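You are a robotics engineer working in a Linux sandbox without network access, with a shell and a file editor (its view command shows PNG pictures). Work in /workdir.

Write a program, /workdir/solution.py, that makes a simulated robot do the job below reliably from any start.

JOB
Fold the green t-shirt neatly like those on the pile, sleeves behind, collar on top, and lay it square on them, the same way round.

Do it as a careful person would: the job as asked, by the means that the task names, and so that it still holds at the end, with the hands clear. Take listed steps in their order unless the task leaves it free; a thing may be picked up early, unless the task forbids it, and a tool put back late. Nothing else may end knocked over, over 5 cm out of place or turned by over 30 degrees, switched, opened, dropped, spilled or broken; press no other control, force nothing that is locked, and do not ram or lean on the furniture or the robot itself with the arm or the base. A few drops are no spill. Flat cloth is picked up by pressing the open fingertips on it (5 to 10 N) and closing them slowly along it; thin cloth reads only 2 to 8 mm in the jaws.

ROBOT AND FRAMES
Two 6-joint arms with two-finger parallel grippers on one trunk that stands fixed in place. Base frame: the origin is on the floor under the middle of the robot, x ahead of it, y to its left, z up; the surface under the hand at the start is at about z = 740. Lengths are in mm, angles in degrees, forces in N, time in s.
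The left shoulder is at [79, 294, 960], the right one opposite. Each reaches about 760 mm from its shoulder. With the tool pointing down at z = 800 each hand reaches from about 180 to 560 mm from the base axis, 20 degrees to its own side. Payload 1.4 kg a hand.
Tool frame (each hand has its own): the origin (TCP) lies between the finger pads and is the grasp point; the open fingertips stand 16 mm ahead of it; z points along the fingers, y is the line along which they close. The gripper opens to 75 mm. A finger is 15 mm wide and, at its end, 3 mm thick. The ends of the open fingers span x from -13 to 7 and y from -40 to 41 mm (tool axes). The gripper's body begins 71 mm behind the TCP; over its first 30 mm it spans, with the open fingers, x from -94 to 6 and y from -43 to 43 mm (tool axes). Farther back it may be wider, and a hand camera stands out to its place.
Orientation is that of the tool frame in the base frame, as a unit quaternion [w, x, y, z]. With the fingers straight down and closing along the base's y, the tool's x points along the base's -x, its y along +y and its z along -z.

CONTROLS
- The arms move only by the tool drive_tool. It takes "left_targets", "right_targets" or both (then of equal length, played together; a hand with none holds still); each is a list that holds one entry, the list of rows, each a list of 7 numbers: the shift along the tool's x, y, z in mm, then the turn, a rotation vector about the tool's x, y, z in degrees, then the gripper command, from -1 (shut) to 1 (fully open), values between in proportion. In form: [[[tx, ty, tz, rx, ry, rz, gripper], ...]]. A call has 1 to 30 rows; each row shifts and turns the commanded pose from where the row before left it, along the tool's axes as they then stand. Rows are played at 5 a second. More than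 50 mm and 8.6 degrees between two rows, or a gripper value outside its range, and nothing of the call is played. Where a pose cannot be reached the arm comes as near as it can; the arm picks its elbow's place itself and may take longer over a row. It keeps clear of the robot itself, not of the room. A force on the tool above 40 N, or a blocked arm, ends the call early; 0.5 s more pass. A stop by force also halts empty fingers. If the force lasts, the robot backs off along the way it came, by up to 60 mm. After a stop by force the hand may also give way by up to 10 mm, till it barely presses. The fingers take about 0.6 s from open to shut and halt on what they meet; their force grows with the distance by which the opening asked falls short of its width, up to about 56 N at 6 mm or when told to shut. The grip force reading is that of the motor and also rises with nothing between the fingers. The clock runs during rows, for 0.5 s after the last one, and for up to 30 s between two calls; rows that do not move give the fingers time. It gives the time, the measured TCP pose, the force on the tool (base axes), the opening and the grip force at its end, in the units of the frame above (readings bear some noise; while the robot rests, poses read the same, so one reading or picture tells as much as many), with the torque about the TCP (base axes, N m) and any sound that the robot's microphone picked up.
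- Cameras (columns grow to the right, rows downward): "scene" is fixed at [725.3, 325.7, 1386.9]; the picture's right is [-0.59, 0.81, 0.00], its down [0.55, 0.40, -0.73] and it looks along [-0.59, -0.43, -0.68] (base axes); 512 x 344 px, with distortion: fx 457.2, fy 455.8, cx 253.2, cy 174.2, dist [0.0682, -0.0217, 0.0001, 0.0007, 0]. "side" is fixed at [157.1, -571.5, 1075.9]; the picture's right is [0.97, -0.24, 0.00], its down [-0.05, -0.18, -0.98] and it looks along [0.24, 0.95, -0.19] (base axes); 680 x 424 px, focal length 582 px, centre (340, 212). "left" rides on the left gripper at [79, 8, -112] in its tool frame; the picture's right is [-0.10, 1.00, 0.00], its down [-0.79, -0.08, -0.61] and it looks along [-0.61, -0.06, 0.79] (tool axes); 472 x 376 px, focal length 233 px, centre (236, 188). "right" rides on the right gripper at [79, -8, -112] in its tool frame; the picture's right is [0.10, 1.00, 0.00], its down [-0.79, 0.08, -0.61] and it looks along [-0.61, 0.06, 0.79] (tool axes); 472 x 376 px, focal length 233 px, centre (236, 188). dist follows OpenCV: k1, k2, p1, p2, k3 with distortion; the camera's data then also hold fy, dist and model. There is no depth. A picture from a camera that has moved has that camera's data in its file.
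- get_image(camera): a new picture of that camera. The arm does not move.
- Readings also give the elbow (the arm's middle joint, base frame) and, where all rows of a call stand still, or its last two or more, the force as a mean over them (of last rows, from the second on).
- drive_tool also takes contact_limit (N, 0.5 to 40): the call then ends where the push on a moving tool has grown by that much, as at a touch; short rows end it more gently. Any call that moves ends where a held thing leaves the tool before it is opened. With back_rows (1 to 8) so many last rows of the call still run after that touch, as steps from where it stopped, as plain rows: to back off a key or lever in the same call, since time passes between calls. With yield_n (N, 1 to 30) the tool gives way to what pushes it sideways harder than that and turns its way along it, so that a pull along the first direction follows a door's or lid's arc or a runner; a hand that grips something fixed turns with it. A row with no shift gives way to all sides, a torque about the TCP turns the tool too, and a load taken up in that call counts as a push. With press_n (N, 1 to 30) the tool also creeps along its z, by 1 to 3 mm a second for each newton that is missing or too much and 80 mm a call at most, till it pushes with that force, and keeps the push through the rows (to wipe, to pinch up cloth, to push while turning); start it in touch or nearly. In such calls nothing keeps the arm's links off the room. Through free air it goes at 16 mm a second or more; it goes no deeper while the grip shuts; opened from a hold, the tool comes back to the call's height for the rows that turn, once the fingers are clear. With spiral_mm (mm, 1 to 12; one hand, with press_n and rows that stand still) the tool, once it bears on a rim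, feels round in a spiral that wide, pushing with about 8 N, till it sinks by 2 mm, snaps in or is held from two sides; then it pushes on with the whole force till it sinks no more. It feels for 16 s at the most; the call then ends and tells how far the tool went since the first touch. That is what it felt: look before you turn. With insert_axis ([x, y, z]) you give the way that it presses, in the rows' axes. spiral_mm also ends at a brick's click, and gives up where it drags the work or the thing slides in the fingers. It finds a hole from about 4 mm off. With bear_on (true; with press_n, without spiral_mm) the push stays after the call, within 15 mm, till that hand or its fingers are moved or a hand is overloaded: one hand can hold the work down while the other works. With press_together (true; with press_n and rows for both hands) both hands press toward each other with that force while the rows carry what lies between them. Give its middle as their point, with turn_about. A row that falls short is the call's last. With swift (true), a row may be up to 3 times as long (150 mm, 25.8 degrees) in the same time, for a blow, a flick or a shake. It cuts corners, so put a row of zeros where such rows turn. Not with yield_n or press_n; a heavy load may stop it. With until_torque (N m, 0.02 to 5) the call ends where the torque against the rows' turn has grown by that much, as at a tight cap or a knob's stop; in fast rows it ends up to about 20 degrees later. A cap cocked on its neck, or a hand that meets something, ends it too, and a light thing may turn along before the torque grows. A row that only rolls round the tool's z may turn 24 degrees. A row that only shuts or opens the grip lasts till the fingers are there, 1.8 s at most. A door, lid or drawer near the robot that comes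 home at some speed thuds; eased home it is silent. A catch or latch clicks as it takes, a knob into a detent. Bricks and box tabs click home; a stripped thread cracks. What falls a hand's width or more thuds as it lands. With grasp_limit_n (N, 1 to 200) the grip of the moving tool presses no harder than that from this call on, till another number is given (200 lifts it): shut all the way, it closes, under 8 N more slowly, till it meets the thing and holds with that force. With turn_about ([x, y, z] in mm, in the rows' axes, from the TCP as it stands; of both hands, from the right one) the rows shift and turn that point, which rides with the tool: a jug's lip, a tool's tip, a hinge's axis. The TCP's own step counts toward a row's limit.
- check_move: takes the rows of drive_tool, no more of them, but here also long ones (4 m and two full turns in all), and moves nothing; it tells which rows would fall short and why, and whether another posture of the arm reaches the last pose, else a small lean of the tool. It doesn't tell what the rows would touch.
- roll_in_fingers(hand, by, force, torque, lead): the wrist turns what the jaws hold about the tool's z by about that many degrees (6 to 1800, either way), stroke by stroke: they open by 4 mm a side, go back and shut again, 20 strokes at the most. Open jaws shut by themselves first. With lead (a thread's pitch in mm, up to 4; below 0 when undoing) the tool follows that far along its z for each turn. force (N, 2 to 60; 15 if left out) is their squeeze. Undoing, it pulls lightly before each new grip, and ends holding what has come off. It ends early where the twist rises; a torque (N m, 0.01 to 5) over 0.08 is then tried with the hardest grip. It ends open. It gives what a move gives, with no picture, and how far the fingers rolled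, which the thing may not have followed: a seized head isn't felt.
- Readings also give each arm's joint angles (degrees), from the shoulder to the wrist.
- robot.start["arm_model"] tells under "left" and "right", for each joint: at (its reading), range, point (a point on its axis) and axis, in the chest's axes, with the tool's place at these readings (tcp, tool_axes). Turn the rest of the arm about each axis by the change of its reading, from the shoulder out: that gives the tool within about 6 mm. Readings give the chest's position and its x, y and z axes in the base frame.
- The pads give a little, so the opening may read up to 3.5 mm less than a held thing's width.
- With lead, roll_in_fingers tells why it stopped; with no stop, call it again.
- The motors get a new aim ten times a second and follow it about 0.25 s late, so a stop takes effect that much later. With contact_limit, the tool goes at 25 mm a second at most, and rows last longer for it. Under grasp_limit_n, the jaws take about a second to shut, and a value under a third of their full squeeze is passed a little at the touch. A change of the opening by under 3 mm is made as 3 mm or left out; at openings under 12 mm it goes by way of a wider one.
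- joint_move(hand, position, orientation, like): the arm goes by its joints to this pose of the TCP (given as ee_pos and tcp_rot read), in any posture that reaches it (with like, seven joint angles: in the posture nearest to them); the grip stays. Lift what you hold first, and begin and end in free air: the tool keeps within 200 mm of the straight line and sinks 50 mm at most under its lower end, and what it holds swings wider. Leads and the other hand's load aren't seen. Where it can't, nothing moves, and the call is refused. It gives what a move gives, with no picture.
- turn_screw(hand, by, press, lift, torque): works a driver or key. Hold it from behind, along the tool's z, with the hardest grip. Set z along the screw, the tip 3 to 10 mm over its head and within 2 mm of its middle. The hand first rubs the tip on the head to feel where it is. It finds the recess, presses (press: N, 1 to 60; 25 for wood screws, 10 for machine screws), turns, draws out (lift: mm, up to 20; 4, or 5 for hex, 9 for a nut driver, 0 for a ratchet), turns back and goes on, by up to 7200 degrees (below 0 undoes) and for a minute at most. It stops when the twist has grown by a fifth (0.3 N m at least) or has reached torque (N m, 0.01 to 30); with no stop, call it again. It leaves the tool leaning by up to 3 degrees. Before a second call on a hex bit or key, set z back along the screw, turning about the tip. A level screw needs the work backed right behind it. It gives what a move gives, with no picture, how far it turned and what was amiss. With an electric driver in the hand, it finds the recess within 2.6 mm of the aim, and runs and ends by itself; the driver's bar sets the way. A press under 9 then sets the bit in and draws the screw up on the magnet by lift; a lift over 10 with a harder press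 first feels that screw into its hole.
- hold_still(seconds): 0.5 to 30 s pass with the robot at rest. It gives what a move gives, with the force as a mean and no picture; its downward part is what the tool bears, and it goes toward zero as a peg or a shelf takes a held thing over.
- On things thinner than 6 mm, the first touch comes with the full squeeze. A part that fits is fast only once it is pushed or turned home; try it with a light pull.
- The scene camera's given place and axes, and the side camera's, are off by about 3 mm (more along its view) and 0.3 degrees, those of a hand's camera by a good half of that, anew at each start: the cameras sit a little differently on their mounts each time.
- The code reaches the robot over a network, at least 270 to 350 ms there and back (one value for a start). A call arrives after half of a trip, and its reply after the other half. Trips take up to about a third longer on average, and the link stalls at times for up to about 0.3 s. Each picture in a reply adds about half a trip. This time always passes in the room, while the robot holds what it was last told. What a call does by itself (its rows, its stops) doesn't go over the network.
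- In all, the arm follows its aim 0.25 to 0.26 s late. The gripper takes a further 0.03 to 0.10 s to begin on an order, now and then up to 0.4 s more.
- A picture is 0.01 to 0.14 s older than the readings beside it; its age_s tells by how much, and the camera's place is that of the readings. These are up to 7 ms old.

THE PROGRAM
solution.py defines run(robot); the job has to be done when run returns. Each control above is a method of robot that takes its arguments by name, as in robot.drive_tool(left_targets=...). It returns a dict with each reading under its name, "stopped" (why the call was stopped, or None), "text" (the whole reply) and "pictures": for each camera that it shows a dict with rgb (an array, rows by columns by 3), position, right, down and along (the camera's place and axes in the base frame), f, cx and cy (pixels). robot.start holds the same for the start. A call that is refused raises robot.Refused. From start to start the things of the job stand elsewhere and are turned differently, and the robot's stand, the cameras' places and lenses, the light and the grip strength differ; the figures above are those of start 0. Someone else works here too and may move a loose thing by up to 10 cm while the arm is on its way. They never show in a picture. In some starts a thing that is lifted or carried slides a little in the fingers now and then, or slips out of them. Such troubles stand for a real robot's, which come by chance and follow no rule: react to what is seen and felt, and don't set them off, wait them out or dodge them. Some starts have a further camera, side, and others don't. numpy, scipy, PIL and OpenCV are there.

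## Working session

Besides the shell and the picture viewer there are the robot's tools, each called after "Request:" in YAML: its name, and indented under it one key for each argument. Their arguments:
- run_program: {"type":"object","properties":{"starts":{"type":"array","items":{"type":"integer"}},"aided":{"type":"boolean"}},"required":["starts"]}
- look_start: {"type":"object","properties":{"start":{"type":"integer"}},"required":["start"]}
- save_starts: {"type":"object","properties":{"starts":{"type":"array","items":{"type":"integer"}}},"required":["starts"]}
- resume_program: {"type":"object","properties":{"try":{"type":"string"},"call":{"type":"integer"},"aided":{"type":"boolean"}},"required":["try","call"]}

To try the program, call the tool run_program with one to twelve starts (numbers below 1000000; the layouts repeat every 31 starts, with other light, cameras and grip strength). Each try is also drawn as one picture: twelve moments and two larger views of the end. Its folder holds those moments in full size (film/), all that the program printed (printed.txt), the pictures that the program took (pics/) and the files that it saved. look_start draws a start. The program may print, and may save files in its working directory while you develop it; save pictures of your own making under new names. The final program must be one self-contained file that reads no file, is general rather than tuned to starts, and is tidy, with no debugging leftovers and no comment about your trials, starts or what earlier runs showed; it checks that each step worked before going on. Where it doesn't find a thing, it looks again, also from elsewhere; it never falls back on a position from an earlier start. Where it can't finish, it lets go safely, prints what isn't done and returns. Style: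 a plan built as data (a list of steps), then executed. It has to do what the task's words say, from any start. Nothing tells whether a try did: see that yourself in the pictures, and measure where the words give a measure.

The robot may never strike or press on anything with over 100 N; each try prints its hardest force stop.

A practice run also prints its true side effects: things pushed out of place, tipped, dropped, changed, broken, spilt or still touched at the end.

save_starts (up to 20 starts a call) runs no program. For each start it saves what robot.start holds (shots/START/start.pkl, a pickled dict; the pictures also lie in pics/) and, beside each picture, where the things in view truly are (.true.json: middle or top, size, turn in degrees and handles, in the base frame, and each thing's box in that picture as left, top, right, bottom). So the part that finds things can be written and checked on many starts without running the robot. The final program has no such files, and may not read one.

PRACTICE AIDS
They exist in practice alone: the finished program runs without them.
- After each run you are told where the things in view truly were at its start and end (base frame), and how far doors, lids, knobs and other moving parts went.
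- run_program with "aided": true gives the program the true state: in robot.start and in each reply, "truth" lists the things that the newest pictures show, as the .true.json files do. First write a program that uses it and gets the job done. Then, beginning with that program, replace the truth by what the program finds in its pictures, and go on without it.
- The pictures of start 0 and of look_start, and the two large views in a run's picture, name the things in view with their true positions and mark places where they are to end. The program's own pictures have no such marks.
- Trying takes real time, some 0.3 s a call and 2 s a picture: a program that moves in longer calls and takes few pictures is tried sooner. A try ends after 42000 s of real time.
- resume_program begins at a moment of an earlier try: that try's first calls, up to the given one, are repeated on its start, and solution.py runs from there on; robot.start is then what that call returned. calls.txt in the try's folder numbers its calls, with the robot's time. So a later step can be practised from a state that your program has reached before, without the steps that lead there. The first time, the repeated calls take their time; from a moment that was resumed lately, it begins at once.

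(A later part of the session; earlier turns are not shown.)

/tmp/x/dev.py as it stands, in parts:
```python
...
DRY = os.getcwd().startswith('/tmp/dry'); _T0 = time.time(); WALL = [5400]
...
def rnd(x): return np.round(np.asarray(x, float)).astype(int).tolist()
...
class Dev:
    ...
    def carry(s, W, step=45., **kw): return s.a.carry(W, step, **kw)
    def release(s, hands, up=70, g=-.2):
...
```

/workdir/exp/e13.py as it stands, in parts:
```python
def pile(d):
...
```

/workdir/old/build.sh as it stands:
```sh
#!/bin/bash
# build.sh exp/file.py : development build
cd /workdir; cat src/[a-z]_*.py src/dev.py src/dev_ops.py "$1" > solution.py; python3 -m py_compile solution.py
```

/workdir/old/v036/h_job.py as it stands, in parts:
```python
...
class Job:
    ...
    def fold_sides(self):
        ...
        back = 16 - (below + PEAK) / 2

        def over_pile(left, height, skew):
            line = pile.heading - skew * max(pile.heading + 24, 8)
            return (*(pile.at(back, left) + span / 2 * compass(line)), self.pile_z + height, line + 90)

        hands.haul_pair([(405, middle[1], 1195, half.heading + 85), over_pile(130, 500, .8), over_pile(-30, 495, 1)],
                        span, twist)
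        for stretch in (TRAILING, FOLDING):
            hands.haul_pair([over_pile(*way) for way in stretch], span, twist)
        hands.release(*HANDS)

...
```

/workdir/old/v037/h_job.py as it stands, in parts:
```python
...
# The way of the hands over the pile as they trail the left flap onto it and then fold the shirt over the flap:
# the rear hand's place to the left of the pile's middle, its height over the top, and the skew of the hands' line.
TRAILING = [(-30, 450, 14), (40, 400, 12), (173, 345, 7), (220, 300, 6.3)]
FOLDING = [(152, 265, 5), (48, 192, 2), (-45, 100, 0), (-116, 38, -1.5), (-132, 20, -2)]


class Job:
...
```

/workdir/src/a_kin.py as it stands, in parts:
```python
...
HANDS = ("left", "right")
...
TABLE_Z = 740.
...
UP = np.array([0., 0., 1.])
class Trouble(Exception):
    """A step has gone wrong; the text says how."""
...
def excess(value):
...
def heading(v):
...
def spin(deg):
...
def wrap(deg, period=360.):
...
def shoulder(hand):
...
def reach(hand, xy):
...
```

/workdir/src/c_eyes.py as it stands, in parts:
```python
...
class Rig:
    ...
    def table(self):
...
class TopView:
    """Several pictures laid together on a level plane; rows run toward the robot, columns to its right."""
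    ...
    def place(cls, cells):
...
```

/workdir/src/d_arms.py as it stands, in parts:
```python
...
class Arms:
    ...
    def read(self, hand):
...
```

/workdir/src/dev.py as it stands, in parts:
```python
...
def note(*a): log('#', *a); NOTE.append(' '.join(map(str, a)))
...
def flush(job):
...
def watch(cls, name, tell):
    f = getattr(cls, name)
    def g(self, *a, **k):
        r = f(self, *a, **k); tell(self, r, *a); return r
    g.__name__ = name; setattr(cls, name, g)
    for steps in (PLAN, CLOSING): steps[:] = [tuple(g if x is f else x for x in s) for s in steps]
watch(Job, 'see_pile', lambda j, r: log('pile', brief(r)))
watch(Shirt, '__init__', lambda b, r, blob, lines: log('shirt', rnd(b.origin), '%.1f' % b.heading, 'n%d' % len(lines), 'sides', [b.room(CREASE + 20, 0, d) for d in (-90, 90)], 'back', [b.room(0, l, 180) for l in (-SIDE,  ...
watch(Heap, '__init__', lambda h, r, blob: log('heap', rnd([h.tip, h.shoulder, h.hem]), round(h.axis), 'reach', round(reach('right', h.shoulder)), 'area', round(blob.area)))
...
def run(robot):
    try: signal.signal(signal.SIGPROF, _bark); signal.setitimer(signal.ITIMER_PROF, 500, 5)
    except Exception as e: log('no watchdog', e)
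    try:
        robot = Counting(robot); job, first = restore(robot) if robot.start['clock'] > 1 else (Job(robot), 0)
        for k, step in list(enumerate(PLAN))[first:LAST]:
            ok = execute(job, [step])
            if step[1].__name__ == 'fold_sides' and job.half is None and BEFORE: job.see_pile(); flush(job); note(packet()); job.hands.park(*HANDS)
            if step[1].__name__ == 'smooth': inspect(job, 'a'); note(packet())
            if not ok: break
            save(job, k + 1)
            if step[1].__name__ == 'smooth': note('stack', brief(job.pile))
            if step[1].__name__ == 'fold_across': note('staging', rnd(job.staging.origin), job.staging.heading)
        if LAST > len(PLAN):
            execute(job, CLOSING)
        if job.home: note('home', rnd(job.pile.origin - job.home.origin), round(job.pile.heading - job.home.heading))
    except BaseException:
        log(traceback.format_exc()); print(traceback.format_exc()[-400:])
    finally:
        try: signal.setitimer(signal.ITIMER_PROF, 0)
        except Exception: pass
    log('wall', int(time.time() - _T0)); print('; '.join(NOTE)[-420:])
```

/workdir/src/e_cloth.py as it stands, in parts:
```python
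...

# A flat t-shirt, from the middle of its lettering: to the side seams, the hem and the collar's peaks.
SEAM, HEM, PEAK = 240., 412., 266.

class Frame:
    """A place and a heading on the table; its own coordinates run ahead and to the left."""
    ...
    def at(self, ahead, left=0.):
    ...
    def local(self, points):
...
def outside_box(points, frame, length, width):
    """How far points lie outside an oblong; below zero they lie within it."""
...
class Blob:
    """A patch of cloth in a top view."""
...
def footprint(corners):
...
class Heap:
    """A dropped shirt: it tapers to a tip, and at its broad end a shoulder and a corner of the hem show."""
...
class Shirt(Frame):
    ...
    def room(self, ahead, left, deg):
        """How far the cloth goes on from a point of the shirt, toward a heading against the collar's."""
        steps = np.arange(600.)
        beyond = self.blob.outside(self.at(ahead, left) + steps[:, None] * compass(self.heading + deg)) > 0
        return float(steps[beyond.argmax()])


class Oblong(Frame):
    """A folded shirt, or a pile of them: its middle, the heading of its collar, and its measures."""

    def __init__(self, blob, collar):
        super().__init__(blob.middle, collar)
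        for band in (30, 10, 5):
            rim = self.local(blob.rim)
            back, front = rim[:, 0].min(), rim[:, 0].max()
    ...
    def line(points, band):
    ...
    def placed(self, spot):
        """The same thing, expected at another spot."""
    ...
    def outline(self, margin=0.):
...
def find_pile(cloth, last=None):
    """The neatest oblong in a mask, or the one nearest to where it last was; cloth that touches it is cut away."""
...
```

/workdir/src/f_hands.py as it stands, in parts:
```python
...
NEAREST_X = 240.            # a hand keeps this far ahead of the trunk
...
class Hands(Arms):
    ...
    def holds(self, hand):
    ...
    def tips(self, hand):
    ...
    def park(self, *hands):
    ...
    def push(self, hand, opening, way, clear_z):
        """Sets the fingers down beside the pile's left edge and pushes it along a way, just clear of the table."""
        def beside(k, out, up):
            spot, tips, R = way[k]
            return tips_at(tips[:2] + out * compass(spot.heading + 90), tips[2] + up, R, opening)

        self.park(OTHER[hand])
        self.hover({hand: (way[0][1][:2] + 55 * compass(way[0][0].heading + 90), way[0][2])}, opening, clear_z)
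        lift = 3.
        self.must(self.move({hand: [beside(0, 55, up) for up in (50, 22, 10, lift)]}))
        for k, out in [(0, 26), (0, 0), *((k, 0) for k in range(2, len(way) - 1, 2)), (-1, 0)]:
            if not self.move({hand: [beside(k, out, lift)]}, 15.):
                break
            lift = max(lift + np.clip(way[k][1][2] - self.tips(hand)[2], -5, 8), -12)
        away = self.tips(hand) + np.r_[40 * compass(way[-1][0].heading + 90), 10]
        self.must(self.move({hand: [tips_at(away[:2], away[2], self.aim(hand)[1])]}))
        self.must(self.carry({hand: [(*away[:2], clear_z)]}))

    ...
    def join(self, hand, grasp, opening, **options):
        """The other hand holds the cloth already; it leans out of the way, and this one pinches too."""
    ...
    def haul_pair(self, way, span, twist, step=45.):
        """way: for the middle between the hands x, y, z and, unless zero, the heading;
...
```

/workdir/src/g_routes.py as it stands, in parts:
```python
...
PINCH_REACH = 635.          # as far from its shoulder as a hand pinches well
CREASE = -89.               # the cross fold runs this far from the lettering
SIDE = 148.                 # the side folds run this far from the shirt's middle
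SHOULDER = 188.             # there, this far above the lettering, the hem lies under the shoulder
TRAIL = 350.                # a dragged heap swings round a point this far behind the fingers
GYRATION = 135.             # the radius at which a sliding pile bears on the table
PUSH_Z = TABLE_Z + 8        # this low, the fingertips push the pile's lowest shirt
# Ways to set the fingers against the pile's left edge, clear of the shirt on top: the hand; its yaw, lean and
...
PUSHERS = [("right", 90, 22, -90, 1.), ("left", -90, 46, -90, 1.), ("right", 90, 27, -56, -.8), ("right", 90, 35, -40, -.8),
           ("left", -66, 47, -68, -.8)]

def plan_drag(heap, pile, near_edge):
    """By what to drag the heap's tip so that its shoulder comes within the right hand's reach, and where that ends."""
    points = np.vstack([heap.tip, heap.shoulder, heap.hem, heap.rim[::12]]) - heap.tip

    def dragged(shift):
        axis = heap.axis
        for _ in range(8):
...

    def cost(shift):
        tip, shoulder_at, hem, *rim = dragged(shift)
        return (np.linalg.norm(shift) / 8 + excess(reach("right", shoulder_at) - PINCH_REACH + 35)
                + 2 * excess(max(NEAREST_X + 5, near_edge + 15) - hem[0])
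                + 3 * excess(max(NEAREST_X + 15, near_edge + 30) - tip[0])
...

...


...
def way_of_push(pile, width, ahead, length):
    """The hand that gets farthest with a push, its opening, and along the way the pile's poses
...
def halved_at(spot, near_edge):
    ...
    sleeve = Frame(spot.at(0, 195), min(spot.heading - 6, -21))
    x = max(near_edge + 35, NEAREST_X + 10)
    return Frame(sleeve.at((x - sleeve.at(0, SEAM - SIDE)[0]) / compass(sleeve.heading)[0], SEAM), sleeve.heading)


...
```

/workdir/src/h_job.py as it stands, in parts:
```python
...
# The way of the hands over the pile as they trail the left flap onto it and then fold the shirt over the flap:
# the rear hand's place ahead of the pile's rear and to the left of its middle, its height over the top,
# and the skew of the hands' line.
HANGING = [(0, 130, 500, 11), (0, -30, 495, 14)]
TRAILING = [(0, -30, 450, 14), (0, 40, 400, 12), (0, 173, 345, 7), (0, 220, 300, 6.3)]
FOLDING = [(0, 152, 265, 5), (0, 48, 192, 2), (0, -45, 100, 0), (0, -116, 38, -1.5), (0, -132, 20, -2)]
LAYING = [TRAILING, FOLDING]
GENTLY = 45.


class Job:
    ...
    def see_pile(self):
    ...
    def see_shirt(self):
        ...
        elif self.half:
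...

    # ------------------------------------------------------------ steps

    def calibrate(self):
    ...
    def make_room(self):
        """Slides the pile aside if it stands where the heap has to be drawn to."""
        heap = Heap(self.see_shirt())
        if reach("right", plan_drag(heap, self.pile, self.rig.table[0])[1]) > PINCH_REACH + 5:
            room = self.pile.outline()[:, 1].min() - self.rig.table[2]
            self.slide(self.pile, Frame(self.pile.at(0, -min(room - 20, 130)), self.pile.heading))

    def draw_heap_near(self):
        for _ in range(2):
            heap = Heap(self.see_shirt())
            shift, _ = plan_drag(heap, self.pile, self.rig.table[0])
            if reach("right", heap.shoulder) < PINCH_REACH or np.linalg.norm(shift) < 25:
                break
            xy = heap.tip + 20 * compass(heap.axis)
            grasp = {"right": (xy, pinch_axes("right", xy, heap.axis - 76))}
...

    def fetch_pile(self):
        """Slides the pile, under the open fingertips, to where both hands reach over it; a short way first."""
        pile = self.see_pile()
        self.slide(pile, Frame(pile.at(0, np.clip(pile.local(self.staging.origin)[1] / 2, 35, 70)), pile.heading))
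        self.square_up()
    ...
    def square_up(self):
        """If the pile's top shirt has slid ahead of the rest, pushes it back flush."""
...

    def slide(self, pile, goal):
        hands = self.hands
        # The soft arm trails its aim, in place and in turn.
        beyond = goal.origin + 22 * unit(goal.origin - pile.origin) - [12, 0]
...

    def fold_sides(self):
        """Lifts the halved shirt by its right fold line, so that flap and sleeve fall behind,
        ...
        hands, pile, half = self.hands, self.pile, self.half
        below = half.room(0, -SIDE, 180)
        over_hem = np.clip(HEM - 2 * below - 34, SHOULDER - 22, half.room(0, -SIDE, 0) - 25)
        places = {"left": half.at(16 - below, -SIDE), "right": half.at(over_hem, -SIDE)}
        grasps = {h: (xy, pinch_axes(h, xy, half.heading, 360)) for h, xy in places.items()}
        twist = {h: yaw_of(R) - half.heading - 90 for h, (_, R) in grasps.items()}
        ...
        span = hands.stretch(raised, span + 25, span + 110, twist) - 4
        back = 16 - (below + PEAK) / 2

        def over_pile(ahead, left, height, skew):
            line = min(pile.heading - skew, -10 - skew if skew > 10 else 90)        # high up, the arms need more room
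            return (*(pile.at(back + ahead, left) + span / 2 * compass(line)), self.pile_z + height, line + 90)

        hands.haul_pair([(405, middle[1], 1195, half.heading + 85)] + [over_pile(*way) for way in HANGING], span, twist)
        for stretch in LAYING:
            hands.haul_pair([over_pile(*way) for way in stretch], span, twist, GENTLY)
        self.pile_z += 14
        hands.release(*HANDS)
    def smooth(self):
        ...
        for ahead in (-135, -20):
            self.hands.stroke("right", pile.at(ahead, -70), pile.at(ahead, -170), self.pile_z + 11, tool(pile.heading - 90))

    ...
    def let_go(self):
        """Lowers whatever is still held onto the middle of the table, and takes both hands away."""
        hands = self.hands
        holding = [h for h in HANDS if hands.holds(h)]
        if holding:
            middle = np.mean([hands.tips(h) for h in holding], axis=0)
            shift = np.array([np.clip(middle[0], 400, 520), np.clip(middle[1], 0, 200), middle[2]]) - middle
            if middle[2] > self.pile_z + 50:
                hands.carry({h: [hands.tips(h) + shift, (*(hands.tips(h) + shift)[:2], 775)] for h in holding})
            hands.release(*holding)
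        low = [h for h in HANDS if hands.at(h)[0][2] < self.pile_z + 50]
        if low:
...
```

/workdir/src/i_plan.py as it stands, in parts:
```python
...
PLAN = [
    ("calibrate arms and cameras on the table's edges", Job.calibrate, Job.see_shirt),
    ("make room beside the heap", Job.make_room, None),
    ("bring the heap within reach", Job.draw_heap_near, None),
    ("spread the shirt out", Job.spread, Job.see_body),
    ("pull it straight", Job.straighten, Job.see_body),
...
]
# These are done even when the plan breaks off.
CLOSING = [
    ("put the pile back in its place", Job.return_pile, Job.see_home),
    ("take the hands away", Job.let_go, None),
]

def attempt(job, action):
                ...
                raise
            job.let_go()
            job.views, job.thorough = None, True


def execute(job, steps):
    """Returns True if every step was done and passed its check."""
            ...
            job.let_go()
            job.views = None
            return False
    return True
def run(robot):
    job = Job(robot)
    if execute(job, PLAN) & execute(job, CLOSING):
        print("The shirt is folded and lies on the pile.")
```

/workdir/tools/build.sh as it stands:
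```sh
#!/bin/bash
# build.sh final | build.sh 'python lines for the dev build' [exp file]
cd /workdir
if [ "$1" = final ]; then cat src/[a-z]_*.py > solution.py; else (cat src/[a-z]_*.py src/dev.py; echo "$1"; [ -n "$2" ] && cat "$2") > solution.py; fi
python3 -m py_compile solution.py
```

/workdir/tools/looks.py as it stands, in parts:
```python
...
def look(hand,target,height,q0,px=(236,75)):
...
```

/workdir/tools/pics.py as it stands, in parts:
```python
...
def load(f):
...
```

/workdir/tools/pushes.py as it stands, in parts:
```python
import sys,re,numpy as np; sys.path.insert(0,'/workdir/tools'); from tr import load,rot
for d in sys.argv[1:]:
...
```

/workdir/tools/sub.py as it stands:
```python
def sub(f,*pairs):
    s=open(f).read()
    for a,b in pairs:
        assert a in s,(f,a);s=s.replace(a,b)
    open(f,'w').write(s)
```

```bash
cd /workdir && cat > /tmp/drag.py <<'EOF'
import pickle,numpy as np,sys
src=''.join(open('/workdir/src/'+f).read() for f in ('a_kin.py','c_eyes.py','d_arms.py','e_cloth.py','f_hands.py','g_routes.py'))
exec(src)
LAY=pickle.load(open('/workdir/layouts.pkl','rb'));S=pickle.load(open('/workdir/shapes.pkl','rb'))
LAY[19]['pile'][:]=[373,-344,1]
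for n in sorted(LAY):
    L=LAY[n];c=L['pile'];pm=footprint(c[:2]+S['pile']@spin(c[2]).T);pile=find_pile(pm)
    heap=Heap(Blob(footprint(L['heap'])))
    sh,to=plan_drag(heap,pile,L['table'][0])
    print(n,'edge',round(L['table'][0]),'tip',heap.tip.round(),'ax',round(heap.axis),'sh',heap.shoulder.round(),'hem',heap.hem.round(),'reach',round(reach('right',heap.shoulder)),'->',round(reach('right',to)),'drag',round(np.linalg.norm(sh)),'off',round(wrap(heading(sh)-heap.axis-180)),'pile',np.round(c),'gap',round(outside_box(heap.rim,pile,pile.length,pile.width).min()))
EOF
python3 /tmp/drag.py
```

```text
0 edge 193 tip [ 374. -162.] ax 76 sh [547. 226.] hem [324. 204.] reach 717 -> 598 drag 140 off -30 pile [ 493. -439.    6.] gap 148
1 edge 191 tip [ 448. -180.] ax 99 sh [446. 259.] hem [256. 142.] reach 679 -> 599 drag 120 off -20 pile [ 410. -487.    2.] gap 167
2 edge 187 tip [ 526. -137.] ax 108 sh [475. 278.] hem [294. 149.] reach 712 -> 663 drag 90 off 10 pile [ 441. -371.   -8.] gap 99
3 edge 175 tip [ 463. -232.] ax 94 sh [510. 191.] hem [305. 102.] reach 666 -> 640 drag 50 off -45 pile [ 420. -440.   13.] gap 54
4 edge 143 tip [ 306. -212.] ax 73 sh [499. 169.] hem [275. 156.] reach 643 -> 598 drag 50 off -15 pile [ 433. -474.    9.] gap 132
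5 edge 135 tip [ 395. -138.] ax 79 sh [548. 258.] hem [328. 219.] reach 742 -> 600 drag 170 off -35 pile [ 467. -442.  -11.] gap 147
6 edge 138 tip [ 423. -204.] ax 87 sh [518. 214.] hem [305. 149.] reach 688 -> 599 drag 120 off -5 pile [ 438. -549.   -8.] gap 199
7 edge 141 tip [ 390. -237.] ax 98 sh [411. 190.] hem [212.  92.] reach 603 -> 544 drag 90 off 15 pile [ 470. -484.    7.] gap 116
8 edge 134 tip [ 478. -225.] ax 114 sh [370. 196.] hem [216.  45.] reach 585 -> 549 drag 70 off 5 pile [ 457. -507.   15.] gap 126
9 edge 192 tip [ 407. -269.] ax 91 sh [478. 155.] hem [267.  80.] reach 618 -> 608 drag 20 off -50 pile [ 465. -433.   14.] gap 33
10 edge 133 tip [ 343. -251.] ax 67 sh [576. 111.] hem [352. 119.] reach 659 -> 600 drag 70 off -25 pile [ 484. -494.   -8.] gap 81
11 edge 239 tip [ 529. -317.] ax 94 sh [571. 108.] hem [369.  22.] reach 654 -> 599 drag 110 off -10 pile [ 461. -612.    1.] gap 155
12 edge 140 tip [ 461. -210.] ax 103 sh [443. 210.] hem [253.  95.] reach 638 -> 626 drag 20 off 0 pile [ 485. -416.  -18.] gap 40
13 edge 136 tip [ 412. -188.] ax 101 sh [411. 234.] hem [215. 129.] reach 639 -> 570 drag 110 off 15 pile [ 485. -453.   14.] gap 136
14 edge 137 tip [ 287. -172.] ax 69 sh [508. 195.] hem [285. 198.] reach 668 -> 621 drag 50 off -15 pile [ 396. -424.  -18.] gap 66
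15 edge 128 tip [ 455. -165.] ax 113 sh [365. 250.] hem [202. 100.] reach 629 -> 585 drag 80 off 15 pile [ 454. -407.   11.] gap 97
16 edge 141 tip [ 451. -290.] ax 99 sh [463. 135.] hem [266.  30.] reach 593 -> 593 drag 0 off -99 pile [ 439. -606.   19.] gap 156
17 edge 195 tip [ 482. -230.] ax 85 sh [592. 179.] hem [375. 127.] reach 716 -> 677 drag 70 off -50 pile [ 532. -421.    9.] gap 57
18 edge 232 tip [ 475. -101.] ax 100 sh [472. 331.] hem [280. 218.] reach 753 -> 599 drag 230 off -40 pile [ 512. -459.    4.] gap 220
19 edge 146 tip [ 334. -140.] ax 75 sh [511. 246.] hem [286. 220.] reach 708 -> 649 drag 80 off -50 pile [ 373. -344.    1.] gap 66
20 edge 139 tip [ 464. -145.] ax 118 sh [337. 264.] hem [184. 104.] reach 628 -> 568 drag 120 off 10 pile [ 446. -497.   -4.] gap 205
21 edge 147 tip [ 472. -268.] ax 98 sh [480. 165.] hem [287.  56.] reach 627 -> 614 drag 20 off 5 pile [ 461. -454.   -5.] gap 47
22 edge 144 tip [ 317. -248.] ax 74 sh [508. 137.] hem [286. 123.] reach 625 -> 602 drag 30 off -35 pile [ 427. -459.  -11.] gap 47
23 edge 196 tip [ 555. -182.] ax 102 sh [535. 248.] hem [348. 129.] reach 725 -> 686 drag 70 off 0 pile [ 547. -419.   10.] gap 93
24 edge 135 tip [404. -70.] ax 105 sh [372. 347.] hem [196. 224.] reach 718 -> 597 drag 190 off 15 pile [ 425. -394.  -17.] gap 156
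25 edge 192 tip [ 497. -184.] ax 89 sh [576. 229.] hem [363. 155.] reach 739 -> 633 drag 170 off -50 pile [ 447. -454.    6.] gap 124
26 edge 191 tip [ 441. -321.] ax 79 sh [594.  76.] hem [374.  44.] reach 653 -> 599 drag 80 off -20 pile [ 447. -633.   -0.] gap 173
27 edge 241 tip [ 436. -160.] ax 84 sh [552. 249.] hem [336. 196.] reach 737 -> 602 drag 190 off -50 pile [ 508. -446.  -12.] gap 124
28 edge 139 tip [ 531. -307.] ax 113 sh [438. 114.] hem [274. -33.] reach 561 -> 561 drag 0 off -113 pile [ 416. -592.   -2.] gap 146
29 edge 142 tip [ 526. -138.] ax 117 sh [402. 267.] hem [248. 108.] reach 662 -> 600 drag 140 off -20 pile [ 426. -433.  -12.] gap 161
30 edge 200 tip [ 467. -241.] ax 79 sh [619. 153.] hem [395. 119.] reach 719 -> 598 drag 170 off -35 pile [ 461. -547.   -3.] gap 166
```

```bash
cd /workdir && python3 tools/pushes.py runs/045_start7*; grep -A22 -m1 '^push' runs/045_start745/log.txt | cut -c1-170
```

```text
== runs/045_start744
   left 1.0 e -10 tips [21, 15, 12, 16, 20, 19] e [10, 4, 5, 13, 22, 23] [4, -1]-3 -> [5, 0]-2
   right -0.8 e 50 tips [16, 4, 12, 13, 17, 18, 18] e [4, -8, -5, -1, 7, 13, 19] [5, 0]-2 -> [-2, 17]-1
   right -0.8 e -90 tips [15, 4, 13, 16, 17, 17, 18] e [2, -9, -6, 0, 6, 11, 17] [-2, 17]-1 -> [5, 4]-1
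   right 1.0 e -60 tips [17, 6, 12, 14, 15, 15, 16] e [4, -8, -6, -3, 1, 6, 11] [5, 4]-1 -> [3, 13]-1
== runs/045_start745
   left 1.0 e -10 tips [17, 13, 9, 12, 13, 14, 16] e [6, 2, 3, 7, 12, 18, 19] [3, 4]-2 -> [4, 2]-2
   right -0.8 e 50 tips [20, 7, 12, 14, 16, 17, 18] e [7, -6, -4, 0, 6, 12, 18] [4, 2]-2 -> [-4, 17]-1
   right 1.0 e -80 tips [19, 11, 13, 16, 17, 17, 18] e [6, -3, 0, 5, 10, 16, 19] [-4, 17]-1 -> [3, 6]-1
   right 1.0 e -40 tips [18, 10, 13, 15, 15, 16, 15] e [5, -3, -1, 3, 7, 12, 17] [3, 6]-1 -> [4, 9]-1
== runs/045_start746
   left 1.0 e -10 tips [18, 15, 14, 16, 16, 16, 16] e [7, 4, 8, 14, 20, 20, 20] [3, 4]-2 -> [4, 2]-1
   right -0.8 e 40 tips [19, 3, 12, 13, 14, 14, 14] e [6, -10, -8, -5, 0, 4, 8] [4, 2]-1 -> [-1, 21]+0
== runs/045_start748
   left 1.0 e -20 tips [17, 13, 10, 15, 16, 17, 18] e [6, 2, 4, 10, 17, 21, 22] [2, 5]-2 -> [4, 7]-2
   right -0.8 e 80 tips [19, 7, 11, 18, 18, 18, 18] e [6, -7, -5, 2, 7, 12, 17] [4, 7]-2 -> [-4, 20]+0
   right 1.0 e -120 tips [19, 9, 12, 16, 19, 20, 21] e [5, -5, -4, 2, 9, 15, 21] [-4, 20]+0 -> [3, 11]+0
== runs/045_start749
   left -0.8 e 10 tips [18, 11, 12, 14, 15, 16] e [7, 0, 3, 9, 15, 20] [4, -1]-3 -> [1, 10]-2
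   right -0.8 e 10 tips [14, 6, 11, 7, 11, 7, 10] e [2, -6, -4, -6, -4, -6, -6] [1, 10]-2 -> [0, 13]-2
   right -0.8 e -10 tips [20, 7, 12, 10, 10, 11, 10] e [7, -6, -4, -5, -5, -5, -5] [0, 13]-2 -> [1, 8]-2
== runs/045_start750
   left -0.8 e 10 tips [20, 13, 11, 10, 10, 11] e [9, 2, 4, 7, 9, 12] [4, -8]-2 -> [-2, 12]+1
   right -0.8 e -20 tips [19, 6, 10, 9, 9, 10, 10] e [7, -6, -5, -5, -5, -4, -3] [-2, 12]+1 -> [5, -2]+0
   right 1.0 e 0 tips [19, 7, 14, 15, 15, 15, 15] e [6, -7, -3, 1, 6, 10, 15] [5, -2]+0 -> [6, 2]+1
== runs/045_start752
   right -0.8 e 10 tips [14, 3, 12, 16, 17, 17, 18] e [2, -9, -6, 1, 8, 13, 19] [4, -2]-2 -> [-2, 21]-3
   right 1.0 e -80 tips [19, 9, 8, 15, 20, 21, 22] e [5, -4, -7, -2, 7, 14, 19] [-2, 21]-3 -> [6, 23]-7
   right 1.0 e -10 tips [16, 10, 14, 14, 14, 14, 14] e [2, -4, -1, 3, 6, 9, 12] [6, 23]-7 -> [5, 22]-6
== runs/045_start756
   left 1.0 e -50 tips [18, 14, 11, 14, 16, 18, 19] e [7, 2, 5, 11, 18, 22, 23] [1, 9]-2 -> [5, 10]-3
   right -0.8 e 100 tips [17, 5, 4, 22, 21, 21] e [5, -7, -12, 1, 6, 10] [5, 10]-3 -> [2, 13]+4
   right -0.8 e 40 tips [14, 5, 6, 11, 10, 9, 9] e [2, -7, -10, -8, -8, -8, -8] [2, 13]+4 -> [-6, 26]+4
push left 1.0 e -10 to [424, -312] -5 home [414, -486] 2
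c317 458s r1 n1     
c318 461s r2 n11      | l [468, 44, 891] l45 e[-2, 5, 1] F[-8, 2, -1] g74.5
c319 463s r1 n5      | l [474, 40, 773] l45 e[4, 1, 6] F[0, 0, 1] g74.5
c320 464s r4 n2      | l [464, 14, 769] l46 e[-1, 3, 2] F[-5, 3, 2] g74.5
c321 466s r17 n2      | l [462, -9, 765] l46 e[1, 6, 3] F[-10, 6, 3] g74.5
c322 467s r28 n3      | l [456, -42, 768] l45 e[5, 10, 7] F[-4, 6, 4] g74.5
c323 469s r22 n3      | l [451, -80, 769] l46 e[8, 9, 12] F[-6, 7, 4] g74.5
c324 470s r26 n3      | l [448, -119, 770] l46 e[13, 6, 18] F[-4, 9, 7] g74.5
c325 472s r24 n3      | l [443, -157, 772] l47 e[15, 6, 19] F[0, 5, 4] g74.5
c326 473s r20 n2      | l [445, -117, 771] l45 e[-3, 0, -11] F[9, -8, -3] g74.5
c327 475s r7 n4      | l [444, -117, 878] l39 e[-2, 2, -13] F[-2, 2, -4] g74.5
c328 476s r1 n4     
c330 479s r1 n4     
c332 482s r2 n11      | l [439, 94, 1103] l27 e[3, -2, -2] F[-1, 0, -1] g74.5 | r [375, -530, 1087] l26 e[3, -3, -3] F[4, -7, 5] g74.8
c335 485s r1 n3     
c338 488s r1 n3     
c341 490s r1 n3     
pile [442, -313] -4 L363 W302 neck-4 fill0.97
push right -0.8 e 50 to [425, -399] -18 home [414, -486] 2
c344 493s r1 n2     
c345 496s r2 n11      | r [503, -120, 899] l26 e[1, -3, 6] F[-11, -9, -1] g7.1
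c346 498s r1 n5      | r [506, -116, 777] l26 e[4, 1, 7] F[-4, -3, 2] g7.1
```

```bash
cd /workdir && cp -r src old/v047 && cat > /tmp/ed.py <<'EOF'
import sys; sys.path.insert(0,'/workdir/tools')
from sub import sub
sub('src/g_routes.py',
('SIDE = 148.                 # the side folds run this far from the shirt\'s middle\n', 'SIDE = 130.                 # the side folds run this far from the shirt\'s middle\n'),
('GYRATION = 135. ', 'TUG = 90.                   # dragged this far, the sleeve that is bunched at its tip opens out\nGYRATION = 135. '),
('PUSH_Z = TABLE_Z + 8 ', 'PUSH_Z = TABLE_Z + 6 '),
('def plan_drag(heap, pile, near_edge):', 'def plan_drag(heap, pile, near_edge, least=TUG):'),
('''        return (np.linalg.norm(shift) / 8 + excess(reach("right", shoulder_at) - PINCH_REACH + 35)
''','''        return (np.linalg.norm(shift) / 8 + excess(least - np.linalg.norm(shift))
                + excess(reach("right", shoulder_at) - PINCH_REACH + 35)
'''),
('x = max(near_edge + 35, NEAREST_X + 10)', 'x = max(near_edge + 41, NEAREST_X + 16)'),
)
sub('src/f_hands.py',
('        lift = 3.\n','        lift = 5.\n'),
('-5, 8), -12)','-7, 6), -10)'),
)
sub('src/e_cloth.py',
('''        return float(steps[beyond.argmax()])

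''','''        return float(steps[beyond.argmax()])

    def neck(self):
        """How far the middle between the collar's two peaks lies to the left of the lettering."""
        def peaked(left):
            return 2 * self.room(0, left, 0) - self.room(0, left - 23, 0) - self.room(0, left + 23, 0)

        return max(range(-40, 21, 2), key=lambda left: peaked(left - NECK) + peaked(left + NECK))

'''),
('''# A flat t-shirt, from the middle of its lettering: to the side seams, the hem and the collar's peaks.
SEAM, HEM, PEAK = 240., 412., 266.''','''# A flat t-shirt, from the middle of its lettering: to the side seams, to the hem, and up and aside to the collar's peaks.
SEAM, HEM, PEAK, NECK = 240., 412., 266., 73.'''),
)
sub('src/h_job.py',
('''# the rear hand's place ahead of the pile's rear and to the left of its middle, its height over the top,
# and the skew of the hands' line.
HANGING = [(0, 130, 500, 11), (0, -30, 495, 14)]
TRAILING = [(0, -30, 450, 14), (0, 40, 400, 12), (0, 173, 345, 7), (0, 220, 300, 6.3)]
FOLDING = [(0, 152, 265, 5), (0, 48, 192, 2), (0, -45, 100, 0), (0, -116, 38, -1.5), (0, -132, 20, -2)]
LAYING = [TRAILING, FOLDING]
GENTLY = 45.
''','''# the rear hand's place to the left of the pile's middle, its height over the top, and the skew of the hands' line.
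HANGING = [(130, 490, 11), (-35, 480, 14)]
TRAILING = [(-35, 430, 14), (5, 367, 12), (40, 327, 10), (75, 315, 9), (180, 298, 6), (213, 276, 4.7)]
FOLDING = [(147, 239, 4), (53, 173, 2), (-30, 90, 1), (-94, 36, 0), (-109, 20, 0)]
'''),
('''        heap = Heap(self.see_shirt())
        if reach("right", plan_drag(heap, self.pile, self.rig.table[0])[1]) > PINCH_REACH + 5:
''','''        shift, shoulder_at = plan_drag(Heap(self.see_shirt()), self.pile, self.rig.table[0])
        if reach("right", shoulder_at) > PINCH_REACH + 5 or np.linalg.norm(shift) < TUG - 15:
'''),
('''    def draw_heap_near(self):
        for _ in range(2):
            heap = Heap(self.see_shirt())
            shift, _ = plan_drag(heap, self.pile, self.rig.table[0])
            if reach("right", heap.shoulder) < PINCH_REACH or np.linalg.norm(shift) < 25:
''','''    def draw_heap_near(self):
        """Drags the heap by its tip, once in any case."""
        for least in (TUG, 0):
            heap = Heap(self.see_shirt())
            shift, _ = plan_drag(heap, self.pile, self.rig.table[0], least)
            if np.linalg.norm(shift) < 25 or not least and reach("right", heap.shoulder) < PINCH_REACH:
'''),
('''        below = half.room(0, -SIDE, 180)
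        over_hem = np.clip(HEM - 2 * below - 34, SHOULDER - 22, half.room(0, -SIDE, 0) - 25)
        places = {"left": half.at(16 - below, -SIDE), "right": half.at(over_hem, -SIDE)}
''','''        below, beside_neck = half.room(0, -SIDE, 180), np.clip(half.neck(), -26, 8) + 4 - SIDE
        over_hem = np.clip(HEM - 2 * below - 34, SHOULDER - 22, half.room(0, beside_neck, 0) - 25)
        places = {"left": half.at(16 - below, -SIDE), "right": half.at(over_hem, beside_neck)}
'''),
('back = 16 - (below + PEAK) / 2','back = 13 - (below + PEAK) / 2'),
('def over_pile(ahead, left, height, skew):','def over_pile(left, height, skew):'),
('pile.at(back + ahead, left)','pile.at(back, left)'),
('''        for stretch in LAYING:
            hands.haul_pair([over_pile(*way) for way in stretch], span, twist, GENTLY)
''','''        for stretch in (TRAILING, FOLDING):
            hands.haul_pair([over_pile(*way) for way in stretch], span, twist, 30.)
'''),
('pile.at(ahead, -70), pile.at(ahead, -170), self.pile_z + 11','pile.at(ahead, -60), pile.at(ahead, -160), self.pile_z + 13'),
('''        holding = [h for h in HANDS if hands.holds(h)]
        if holding:
            middle = np.mean([hands.tips(h) for h in holding], axis=0)
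            shift = np.array([np.clip(middle[0], 400, 520), np.clip(middle[1], 0, 200), middle[2]]) - middle
            if middle[2] > self.pile_z + 50:
                hands.carry({h: [hands.tips(h) + shift, (*(hands.tips(h) + shift)[:2], 775)] for h in holding})
            hands.release(*holding)
''','''        hands.lay_down(self.pile_z + 50)
'''),
('"""Lowers whatever is still held onto the middle of the table, and takes both hands away."""','"""Lays down whatever is still held, and takes both hands away."""'),
)
s=open('src/f_hands.py').read()
s+='''
    def lay_down(self, low):
        """Lowers what is held onto the middle of the table, unless it is this low already, and lets it go.
        If two hands cannot get there together, one lets go first."""
        holding = [h for h in HANDS if self.holds(h)]
        while holding:
            middle = np.mean([self.tips(h) for h in holding], axis=0)
            over = {h: self.tips(h) + np.clip(middle, (400, 0, 0), (520, 200, np.inf)) - middle for h in holding}
            if middle[2] < low or self.carry({h: [p, (*p[:2], TABLE_Z + 35)] for h, p in over.items()}):
                return self.release(*holding)
            hand = holding.pop()
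            self.release(hand)
            self.park(hand)
'''
open('src/f_hands.py','w').write(s)
sub('src/i_plan.py',
('''# These are done even when the plan breaks off.
CLOSING = [
    ("put the pile back in its place", Job.return_pile, Job.see_home),
    ("take the hands away", Job.let_go, None),
]''','''# Each of these lists is begun even when the one before has broken off.
RESTORING = [
    ("free the hands", Job.let_go, None),
    ("put the pile back in its place", Job.return_pile, Job.see_home),
]
LEAVING = [
    ("take the hands away", Job.let_go, None),
]'''),
('''            job.let_go()
            job.views = None
            return False''','''            job.views = None
            return False'''),
('if execute(job, PLAN) & execute(job, CLOSING):','if all([execute(job, steps) for steps in (PLAN, RESTORING, LEAVING)]):'),
)
sub('src/dev.py',
('for steps in (PLAN, CLOSING): steps','for steps in (PLAN, RESTORING, LEAVING): steps'),
('            execute(job, CLOSING)','            execute(job, RESTORING); execute(job, LEAVING)'),
("            if step[1].__name__ == 'fold_sides' and job.half is None and BEFORE","            if not ok: execute(job, LEAVING)\n            if step[1].__name__ == 'fold_sides' and job.half is None and BEFORE"),
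("'n%d' % len(lines),","'n%d' % len(lines), 'neck', b.neck(),"),
)
EOF
python3 /tmp/ed.py && sed -i 's/print(n,.edge./print(n,"room",round(pile.outline()[:,1].min()-L["table"][2]),"edge"/' /tmp/drag.py && python3 /tmp/drag.py
```

```text
0 room 114 edge 193 tip [ 374. -162.] ax 76 sh [547. 226.] hem [324. 204.] reach 717 -> 598 drag 140 off -30 pile [ 493. -439.    6.] gap 148
1 room 120 edge 191 tip [ 448. -180.] ax 99 sh [446. 259.] hem [256. 142.] reach 679 -> 599 drag 120 off -20 pile [ 410. -487.    2.] gap 167
2 room 170 edge 187 tip [ 526. -137.] ax 108 sh [475. 278.] hem [294. 149.] reach 712 -> 663 drag 90 off 10 pile [ 441. -371.   -8.] gap 99
3 room 141 edge 175 tip [ 463. -232.] ax 94 sh [510. 191.] hem [305. 102.] reach 666 -> 636 drag 60 off -50 pile [ 420. -440.   13.] gap 54
4 room 152 edge 143 tip [ 306. -212.] ax 73 sh [499. 169.] hem [275. 156.] reach 643 -> 562 drag 90 off -10 pile [ 433. -474.    9.] gap 132
5 room 86 edge 135 tip [ 395. -138.] ax 79 sh [548. 258.] hem [328. 219.] reach 742 -> 600 drag 170 off -35 pile [ 467. -442.  -11.] gap 147
6 room 90 edge 138 tip [ 423. -204.] ax 87 sh [518. 214.] hem [305. 149.] reach 688 -> 599 drag 120 off -5 pile [ 438. -549.   -8.] gap 199
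7 room 155 edge 141 tip [ 390. -237.] ax 98 sh [411. 190.] hem [212.  92.] reach 603 -> 544 drag 90 off 15 pile [ 470. -484.    7.] gap 116
8 room 108 edge 134 tip [ 478. -225.] ax 114 sh [370. 196.] hem [216.  45.] reach 585 -> 541 drag 90 off -15 pile [ 457. -507.   15.] gap 126
9 room 146 edge 192 tip [ 407. -269.] ax 91 sh [478. 155.] hem [267.  80.] reach 618 -> 608 drag 20 off -50 pile [ 465. -433.   14.] gap 33
10 room 146 edge 133 tip [ 343. -251.] ax 67 sh [576. 111.] hem [352. 119.] reach 659 -> 595 drag 90 off -50 pile [ 484. -494.   -8.] gap 81
11 room 96 edge 239 tip [ 529. -317.] ax 94 sh [571. 108.] hem [369.  22.] reach 654 -> 599 drag 110 off -10 pile [ 461. -612.    1.] gap 155
12 room 144 edge 140 tip [ 461. -210.] ax 103 sh [443. 210.] hem [253.  95.] reach 638 -> 626 drag 20 off 0 pile [ 485. -416.  -18.] gap 40
13 room 74 edge 136 tip [ 412. -188.] ax 101 sh [411. 234.] hem [215. 129.] reach 639 -> 570 drag 110 off 15 pile [ 485. -453.   14.] gap 136
14 room 86 edge 137 tip [ 287. -172.] ax 69 sh [508. 195.] hem [285. 198.] reach 668 -> 621 drag 50 off -15 pile [ 396. -424.  -18.] gap 66
15 room 129 edge 128 tip [ 455. -165.] ax 113 sh [365. 250.] hem [202. 100.] reach 629 -> 585 drag 80 off 15 pile [ 454. -407.   11.] gap 97
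16 room 55 edge 141 tip [ 451. -290.] ax 99 sh [463. 135.] hem [266.  30.] reach 593 -> 552 drag 90 off -50 pile [ 439. -606.   19.] gap 156
17 room 167 edge 195 tip [ 482. -230.] ax 85 sh [592. 179.] hem [375. 127.] reach 716 -> 677 drag 70 off -50 pile [ 532. -421.    9.] gap 57
18 room 90 edge 232 tip [ 475. -101.] ax 100 sh [472. 331.] hem [280. 218.] reach 753 -> 599 drag 230 off -40 pile [ 512. -459.    4.] gap 220
19 room 160 edge 146 tip [ 334. -140.] ax 75 sh [511. 246.] hem [286. 220.] reach 708 -> 641 drag 90 off -50 pile [ 373. -344.    1.] gap 66
20 room 104 edge 139 tip [ 464. -145.] ax 118 sh [337. 264.] hem [184. 104.] reach 628 -> 568 drag 120 off 10 pile [ 446. -497.   -4.] gap 205
21 room 196 edge 147 tip [ 472. -268.] ax 98 sh [480. 165.] hem [287.  56.] reach 627 -> 615 drag 30 off -50 pile [ 461. -454.   -5.] gap 47
22 room 166 edge 144 tip [ 317. -248.] ax 74 sh [508. 137.] hem [286. 123.] reach 625 -> 599 drag 40 off -50 pile [ 427. -459.  -11.] gap 47
23 room 152 edge 196 tip [ 555. -182.] ax 102 sh [535. 248.] hem [348. 129.] reach 725 -> 682 drag 100 off -50 pile [ 547. -419.   10.] gap 93
24 room 71 edge 135 tip [404. -70.] ax 105 sh [372. 347.] hem [196. 224.] reach 718 -> 597 drag 190 off 15 pile [ 425. -394.  -17.] gap 156
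25 room 141 edge 192 tip [ 497. -184.] ax 89 sh [576. 229.] hem [363. 155.] reach 739 -> 633 drag 170 off -50 pile [ 447. -454.    6.] gap 124
26 room 87 edge 191 tip [ 441. -321.] ax 79 sh [594.  76.] hem [374.  44.] reach 653 -> 599 drag 90 off -40 pile [ 447. -633.   -0.] gap 173
27 room 73 edge 241 tip [ 436. -160.] ax 84 sh [552. 249.] hem [336. 196.] reach 737 -> 602 drag 190 off -50 pile [ 508. -446.  -12.] gap 124
28 room 106 edge 139 tip [ 531. -307.] ax 113 sh [438. 114.] hem [274. -33.] reach 561 -> 537 drag 90 off -45 pile [ 416. -592.   -2.] gap 146
29 room 146 edge 142 tip [ 526. -138.] ax 117 sh [402. 267.] hem [248. 108.] reach 662 -> 600 drag 140 off -20 pile [ 426. -433.  -12.] gap 161
30 room 61 edge 200 tip [ 467. -241.] ax 79 sh [619. 153.] hem [395. 119.] reach 719 -> 598 drag 170 off -35 pile [ 461. -547.   -3.] gap 166
```

```bash
cd /workdir && cat > /tmp/ed.py <<'EOF'
import sys; sys.path.insert(0,'/workdir/tools')
from sub import sub
s=open('src/h_job.py').read()
a=s.index('    def fetch_pile(self):'); b=s.index('    def slide(self, pile, goal):'); c=s.index('    def fold_sides(self):')
slide=s[b:c]
s=s[:a]+'''    def fetch_pile(self):
        self.shift_pile(self.staging)

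'''+s[c:]
mark='    # ------------------------------------------------------------ steps\n'
s=s.replace(mark,'''    # ------------------------------------------------------------ moving the pile

    def shift_pile(self, goal):
        """Slides the pile to a spot; a short way first, as its top shirt may set off alone."""
        pile = self.see_pile()
        left = pile.local(goal.origin)[1]
        self.slide(pile, Frame(pile.at(0, np.sign(left) * np.clip(abs(left) / 2, 35, 70)), pile.heading))
        self.square_up(np.sign(left))
        for _ in range(3):
            self.slide(self.see_pile(), goal)
            self.square_up(np.sign(left))
            if np.linalg.norm(self.see_pile().origin - goal.origin) < 45:
                return
        raise Trouble("the pile does not follow the hand")

'''+slide.replace('''        hands = self.hands
''','''        """Takes the pile along under the open fingertips."""
        hands = self.hands
''')+'''    def square_up(self, side):
        """If the pile's top shirt has slid ahead of the rest, to the left (1) or right (-1), pushes it back flush."""
        pile = self.see_pile()
        shear = pile.width - self.home.width
        if shear > 14:
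            top_shirt = Frame(pile.at(0, side * shear / 2), pile.heading + 90 * (1 - side))
            self.push(way_of_push(top_shirt, self.home.width, 0, shear + 15))

    def push(self, push):
        if not push:
            raise Trouble("no hand reaches the pile's edge")
        hand, opening, way = push
        halfway = way[len(way) // 2][0]
        turned = halfway.heading - way[0][0].heading
        self.views, self.pile = None, self.pile.placed(Frame(halfway.origin, self.pile.heading + turned))
        self.hands.push(hand, opening, way, self.pile_z + 90)

'''+mark)
open('src/h_job.py','w').write(s)
EOF
python3 /tmp/ed.py && ls exp | tail -5 && cat > exp/e48.py <<'EOF'

def shear_test(job):
    def state():
        job.hands.look('scene')
        if DRY: return ''
        lo, hi = TRUTH['folded green t-shirt37'], TRUTH['folded green t-shirt38']
        return '%s%+.0f W%d' % (rnd(Frame(lo['centre'][:2], lo['yaw'] + 90).local(np.array(hi['centre'][:2]))), hi['yaw'] - lo['yaw'], job.see_pile().width)
    job.home = job.see_pile(); note('start', state())
    for side in (-1, 1):
        p = job.see_pile()
        push = way_of_push(Frame(p.origin, p.heading + 90 * (1 + side)), job.home.width, 0, 55)
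        if not push: note('no push', side); continue
        hand, opening, way = push
        job.push((hand, opening, [(s, t + 21 * UP, R) for s, t, R in way])); note('sheared', side, hand, opening, state())
        job.square_up(side); note('squared', state())
PLAN[1:] = [("shear", shear_test, None)]
LAST = 2
EOF
tools/build.sh '' exp/e48.py && python3 tools/dry.py 6 18 20 2>&1 | tail
```

```text
e5.py
e6.py
e7.py
e8.py
e9.py
6 sim 50 awake 0 cpu 1 [] start ; sheared -1 right 1.0 ; squared ; no push 1; home [0, 0] 0
18 sim 50 awake 0 cpu 1 [] start ; sheared -1 right 1.0 ; squared ; no push 1; home [0, 0] 0
20 sim 50 awake 0 cpu 1 [] start ; sheared -1 right 1.0 ; squared ; no push 1; home [0, 0] 0
```

```bash
cd /workdir && cat > /tmp/pu.py <<'EOF'
import pickle,numpy as np,sys
src=''.join(open('/workdir/src/'+f).read() for f in ('a_kin.py','c_eyes.py','d_arms.py','e_cloth.py','f_hands.py','g_routes.py'))
exec(src)
LAY=pickle.load(open('/workdir/layouts.pkl','rb'))
LAY[19]['pile'][:]=[373,-344,1]
ALL=PUSHERS[:]+[("right", 90, 27, -124, -.8), ("right", 90, 35, -140, -.8)]
for n in (2,3,9,12,14,17,19,21,22,23):
    c=LAY[n]['pile'];out=[]
    for d in (65,130):
        F=Frame(Frame(c[:2],c[2]).at(0,-d),c[2]+180);ok=[]
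        for P in ALL:
            PUSHERS[:]=[P]; w=way_of_push(F,276,0,80); ok.append(len(w[2]) if w else 0)
        out.append(ok)
    print(n,out)
EOF
python3 /tmp/pu.py
```

```text
2 [[0, 0, 0, 0, 0, 9, 9], [0, 0, 0, 0, 0, 0, 0]]
3 [[0, 0, 0, 0, 0, 0, 0], [0, 0, 0, 0, 0, 0, 0]]
9 [[0, 0, 0, 0, 0, 0, 0], [0, 0, 0, 0, 0, 0, 0]]
12 [[0, 0, 0, 0, 0, 0, 9], [0, 0, 0, 0, 0, 0, 0]]
14 [[0, 0, 0, 0, 0, 9, 0], [0, 0, 0, 0, 0, 0, 0]]
17 [[0, 0, 0, 0, 0, 0, 0], [0, 0, 0, 0, 0, 0, 0]]
19 [[0, 0, 0, 0, 0, 9, 9], [0, 0, 0, 0, 0, 0, 0]]
21 [[0, 0, 0, 0, 0, 0, 0], [0, 0, 0, 0, 0, 0, 0]]
22 [[0, 0, 0, 0, 0, 0, 0], [0, 0, 0, 0, 0, 0, 0]]
23 [[0, 0, 0, 0, 0, 0, 0], [0, 0, 0, 0, 0, 0, 0]]
```

```bash
cd /workdir && cat > /tmp/pr.py <<'EOF'
import pickle,numpy as np,sys,glob,re
src=''.join(open('/workdir/src/'+f).read() for f in ('a_kin.py','c_eyes.py','d_arms.py','e_cloth.py','f_hands.py','g_routes.py'))
exec(src)
for d in sys.argv[1:]:
    out=[]
    for f in sorted(glob.glob(d+'/top*.npz')):
        if not re.search('fetch|room|heap',f): continue
        z=np.load(f)
        try: p=find_pile(z['cloth'])
        except Exception as e: out.append('x'); continue
        P=TopView.place(np.argwhere(z['print']&footprint(p.outline()))[:,::-1])
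        out.append((round(p.width),len(P),np.round(np.median(p.local(P),0)).astype(int).tolist() if len(P) else None))
    print(d,out)
EOF
python3 /tmp/pr.py runs/045* runs/037_start570 runs/04[23]* 2>&1 | cut -c1-330; grep -h '^pile' runs/037_start570/log.txt | uniq | tail -6;  grep -h '^pile' runs/042_start585/log.txt runs/042_start632/log.txt | uniq | head -12
```

```text
runs/045_start744 [(286, 1354, [-24, 0]), (285, 1450, [-26, -1]), (276, 1424, [-25, -2])]
runs/045_start745 [(289, 1467, [-27, -2]), (285, 1387, [-28, -1]), (279, 1420, [-29, -5])]
runs/045_start746 [(290, 1522, [-24, -1]), (291, 1536, [-24, -1]), (287, 1484, [-26, 0]), (282, 1485, [-28, -4])]
runs/045_start748 [(286, 1401, [-25, -2]), (282, 1293, [-27, -2]), (273, 1397, [-27, -1])]
runs/045_start749 [(284, 1435, [-25, -1]), (280, 1451, [-25, 0]), (281, 1476, [-26, -2])]
runs/045_start750 [(294, 1474, [-25, 1]), (315, 1467, [-26, 19]), (288, 1465, [-25, 5]), (281, 1466, [-26, 4])]
runs/045_start752 [(288, 1420, [-24, -1]), (274, 1389, [-28, 1])]
runs/045_start756 [(276, 1442, [-24, 2]), (272, 1428, [-22, -2])]
runs/037_start570 [(340, 1382, [-26, 34])]
runs/042_start570 []
runs/042_start582 []
runs/042_start601 []
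runs/042_start632 []
runs/043_start570 []
runs/043_start582 []
runs/043_start585 []
runs/043_start663 []
runs/043_start694 []
runs/043_start725 []
pile [483, -416] -18 L339 W274 neck5 fill0.97
pile [483, -416] -18 L339 W274 neck6 fill0.97
pile [483, -416] -18 L339 W274 neck4 fill0.97
pile [483, -416] -18 L339 W274 neck5 fill0.98
pile [494, -216] 78 L336 W329 neck-20 fill0.99
pile [483, -418] -18 L340 W275 neck4 fill0.97grep: runs/042_start585/log.txt: No such file or directory
```

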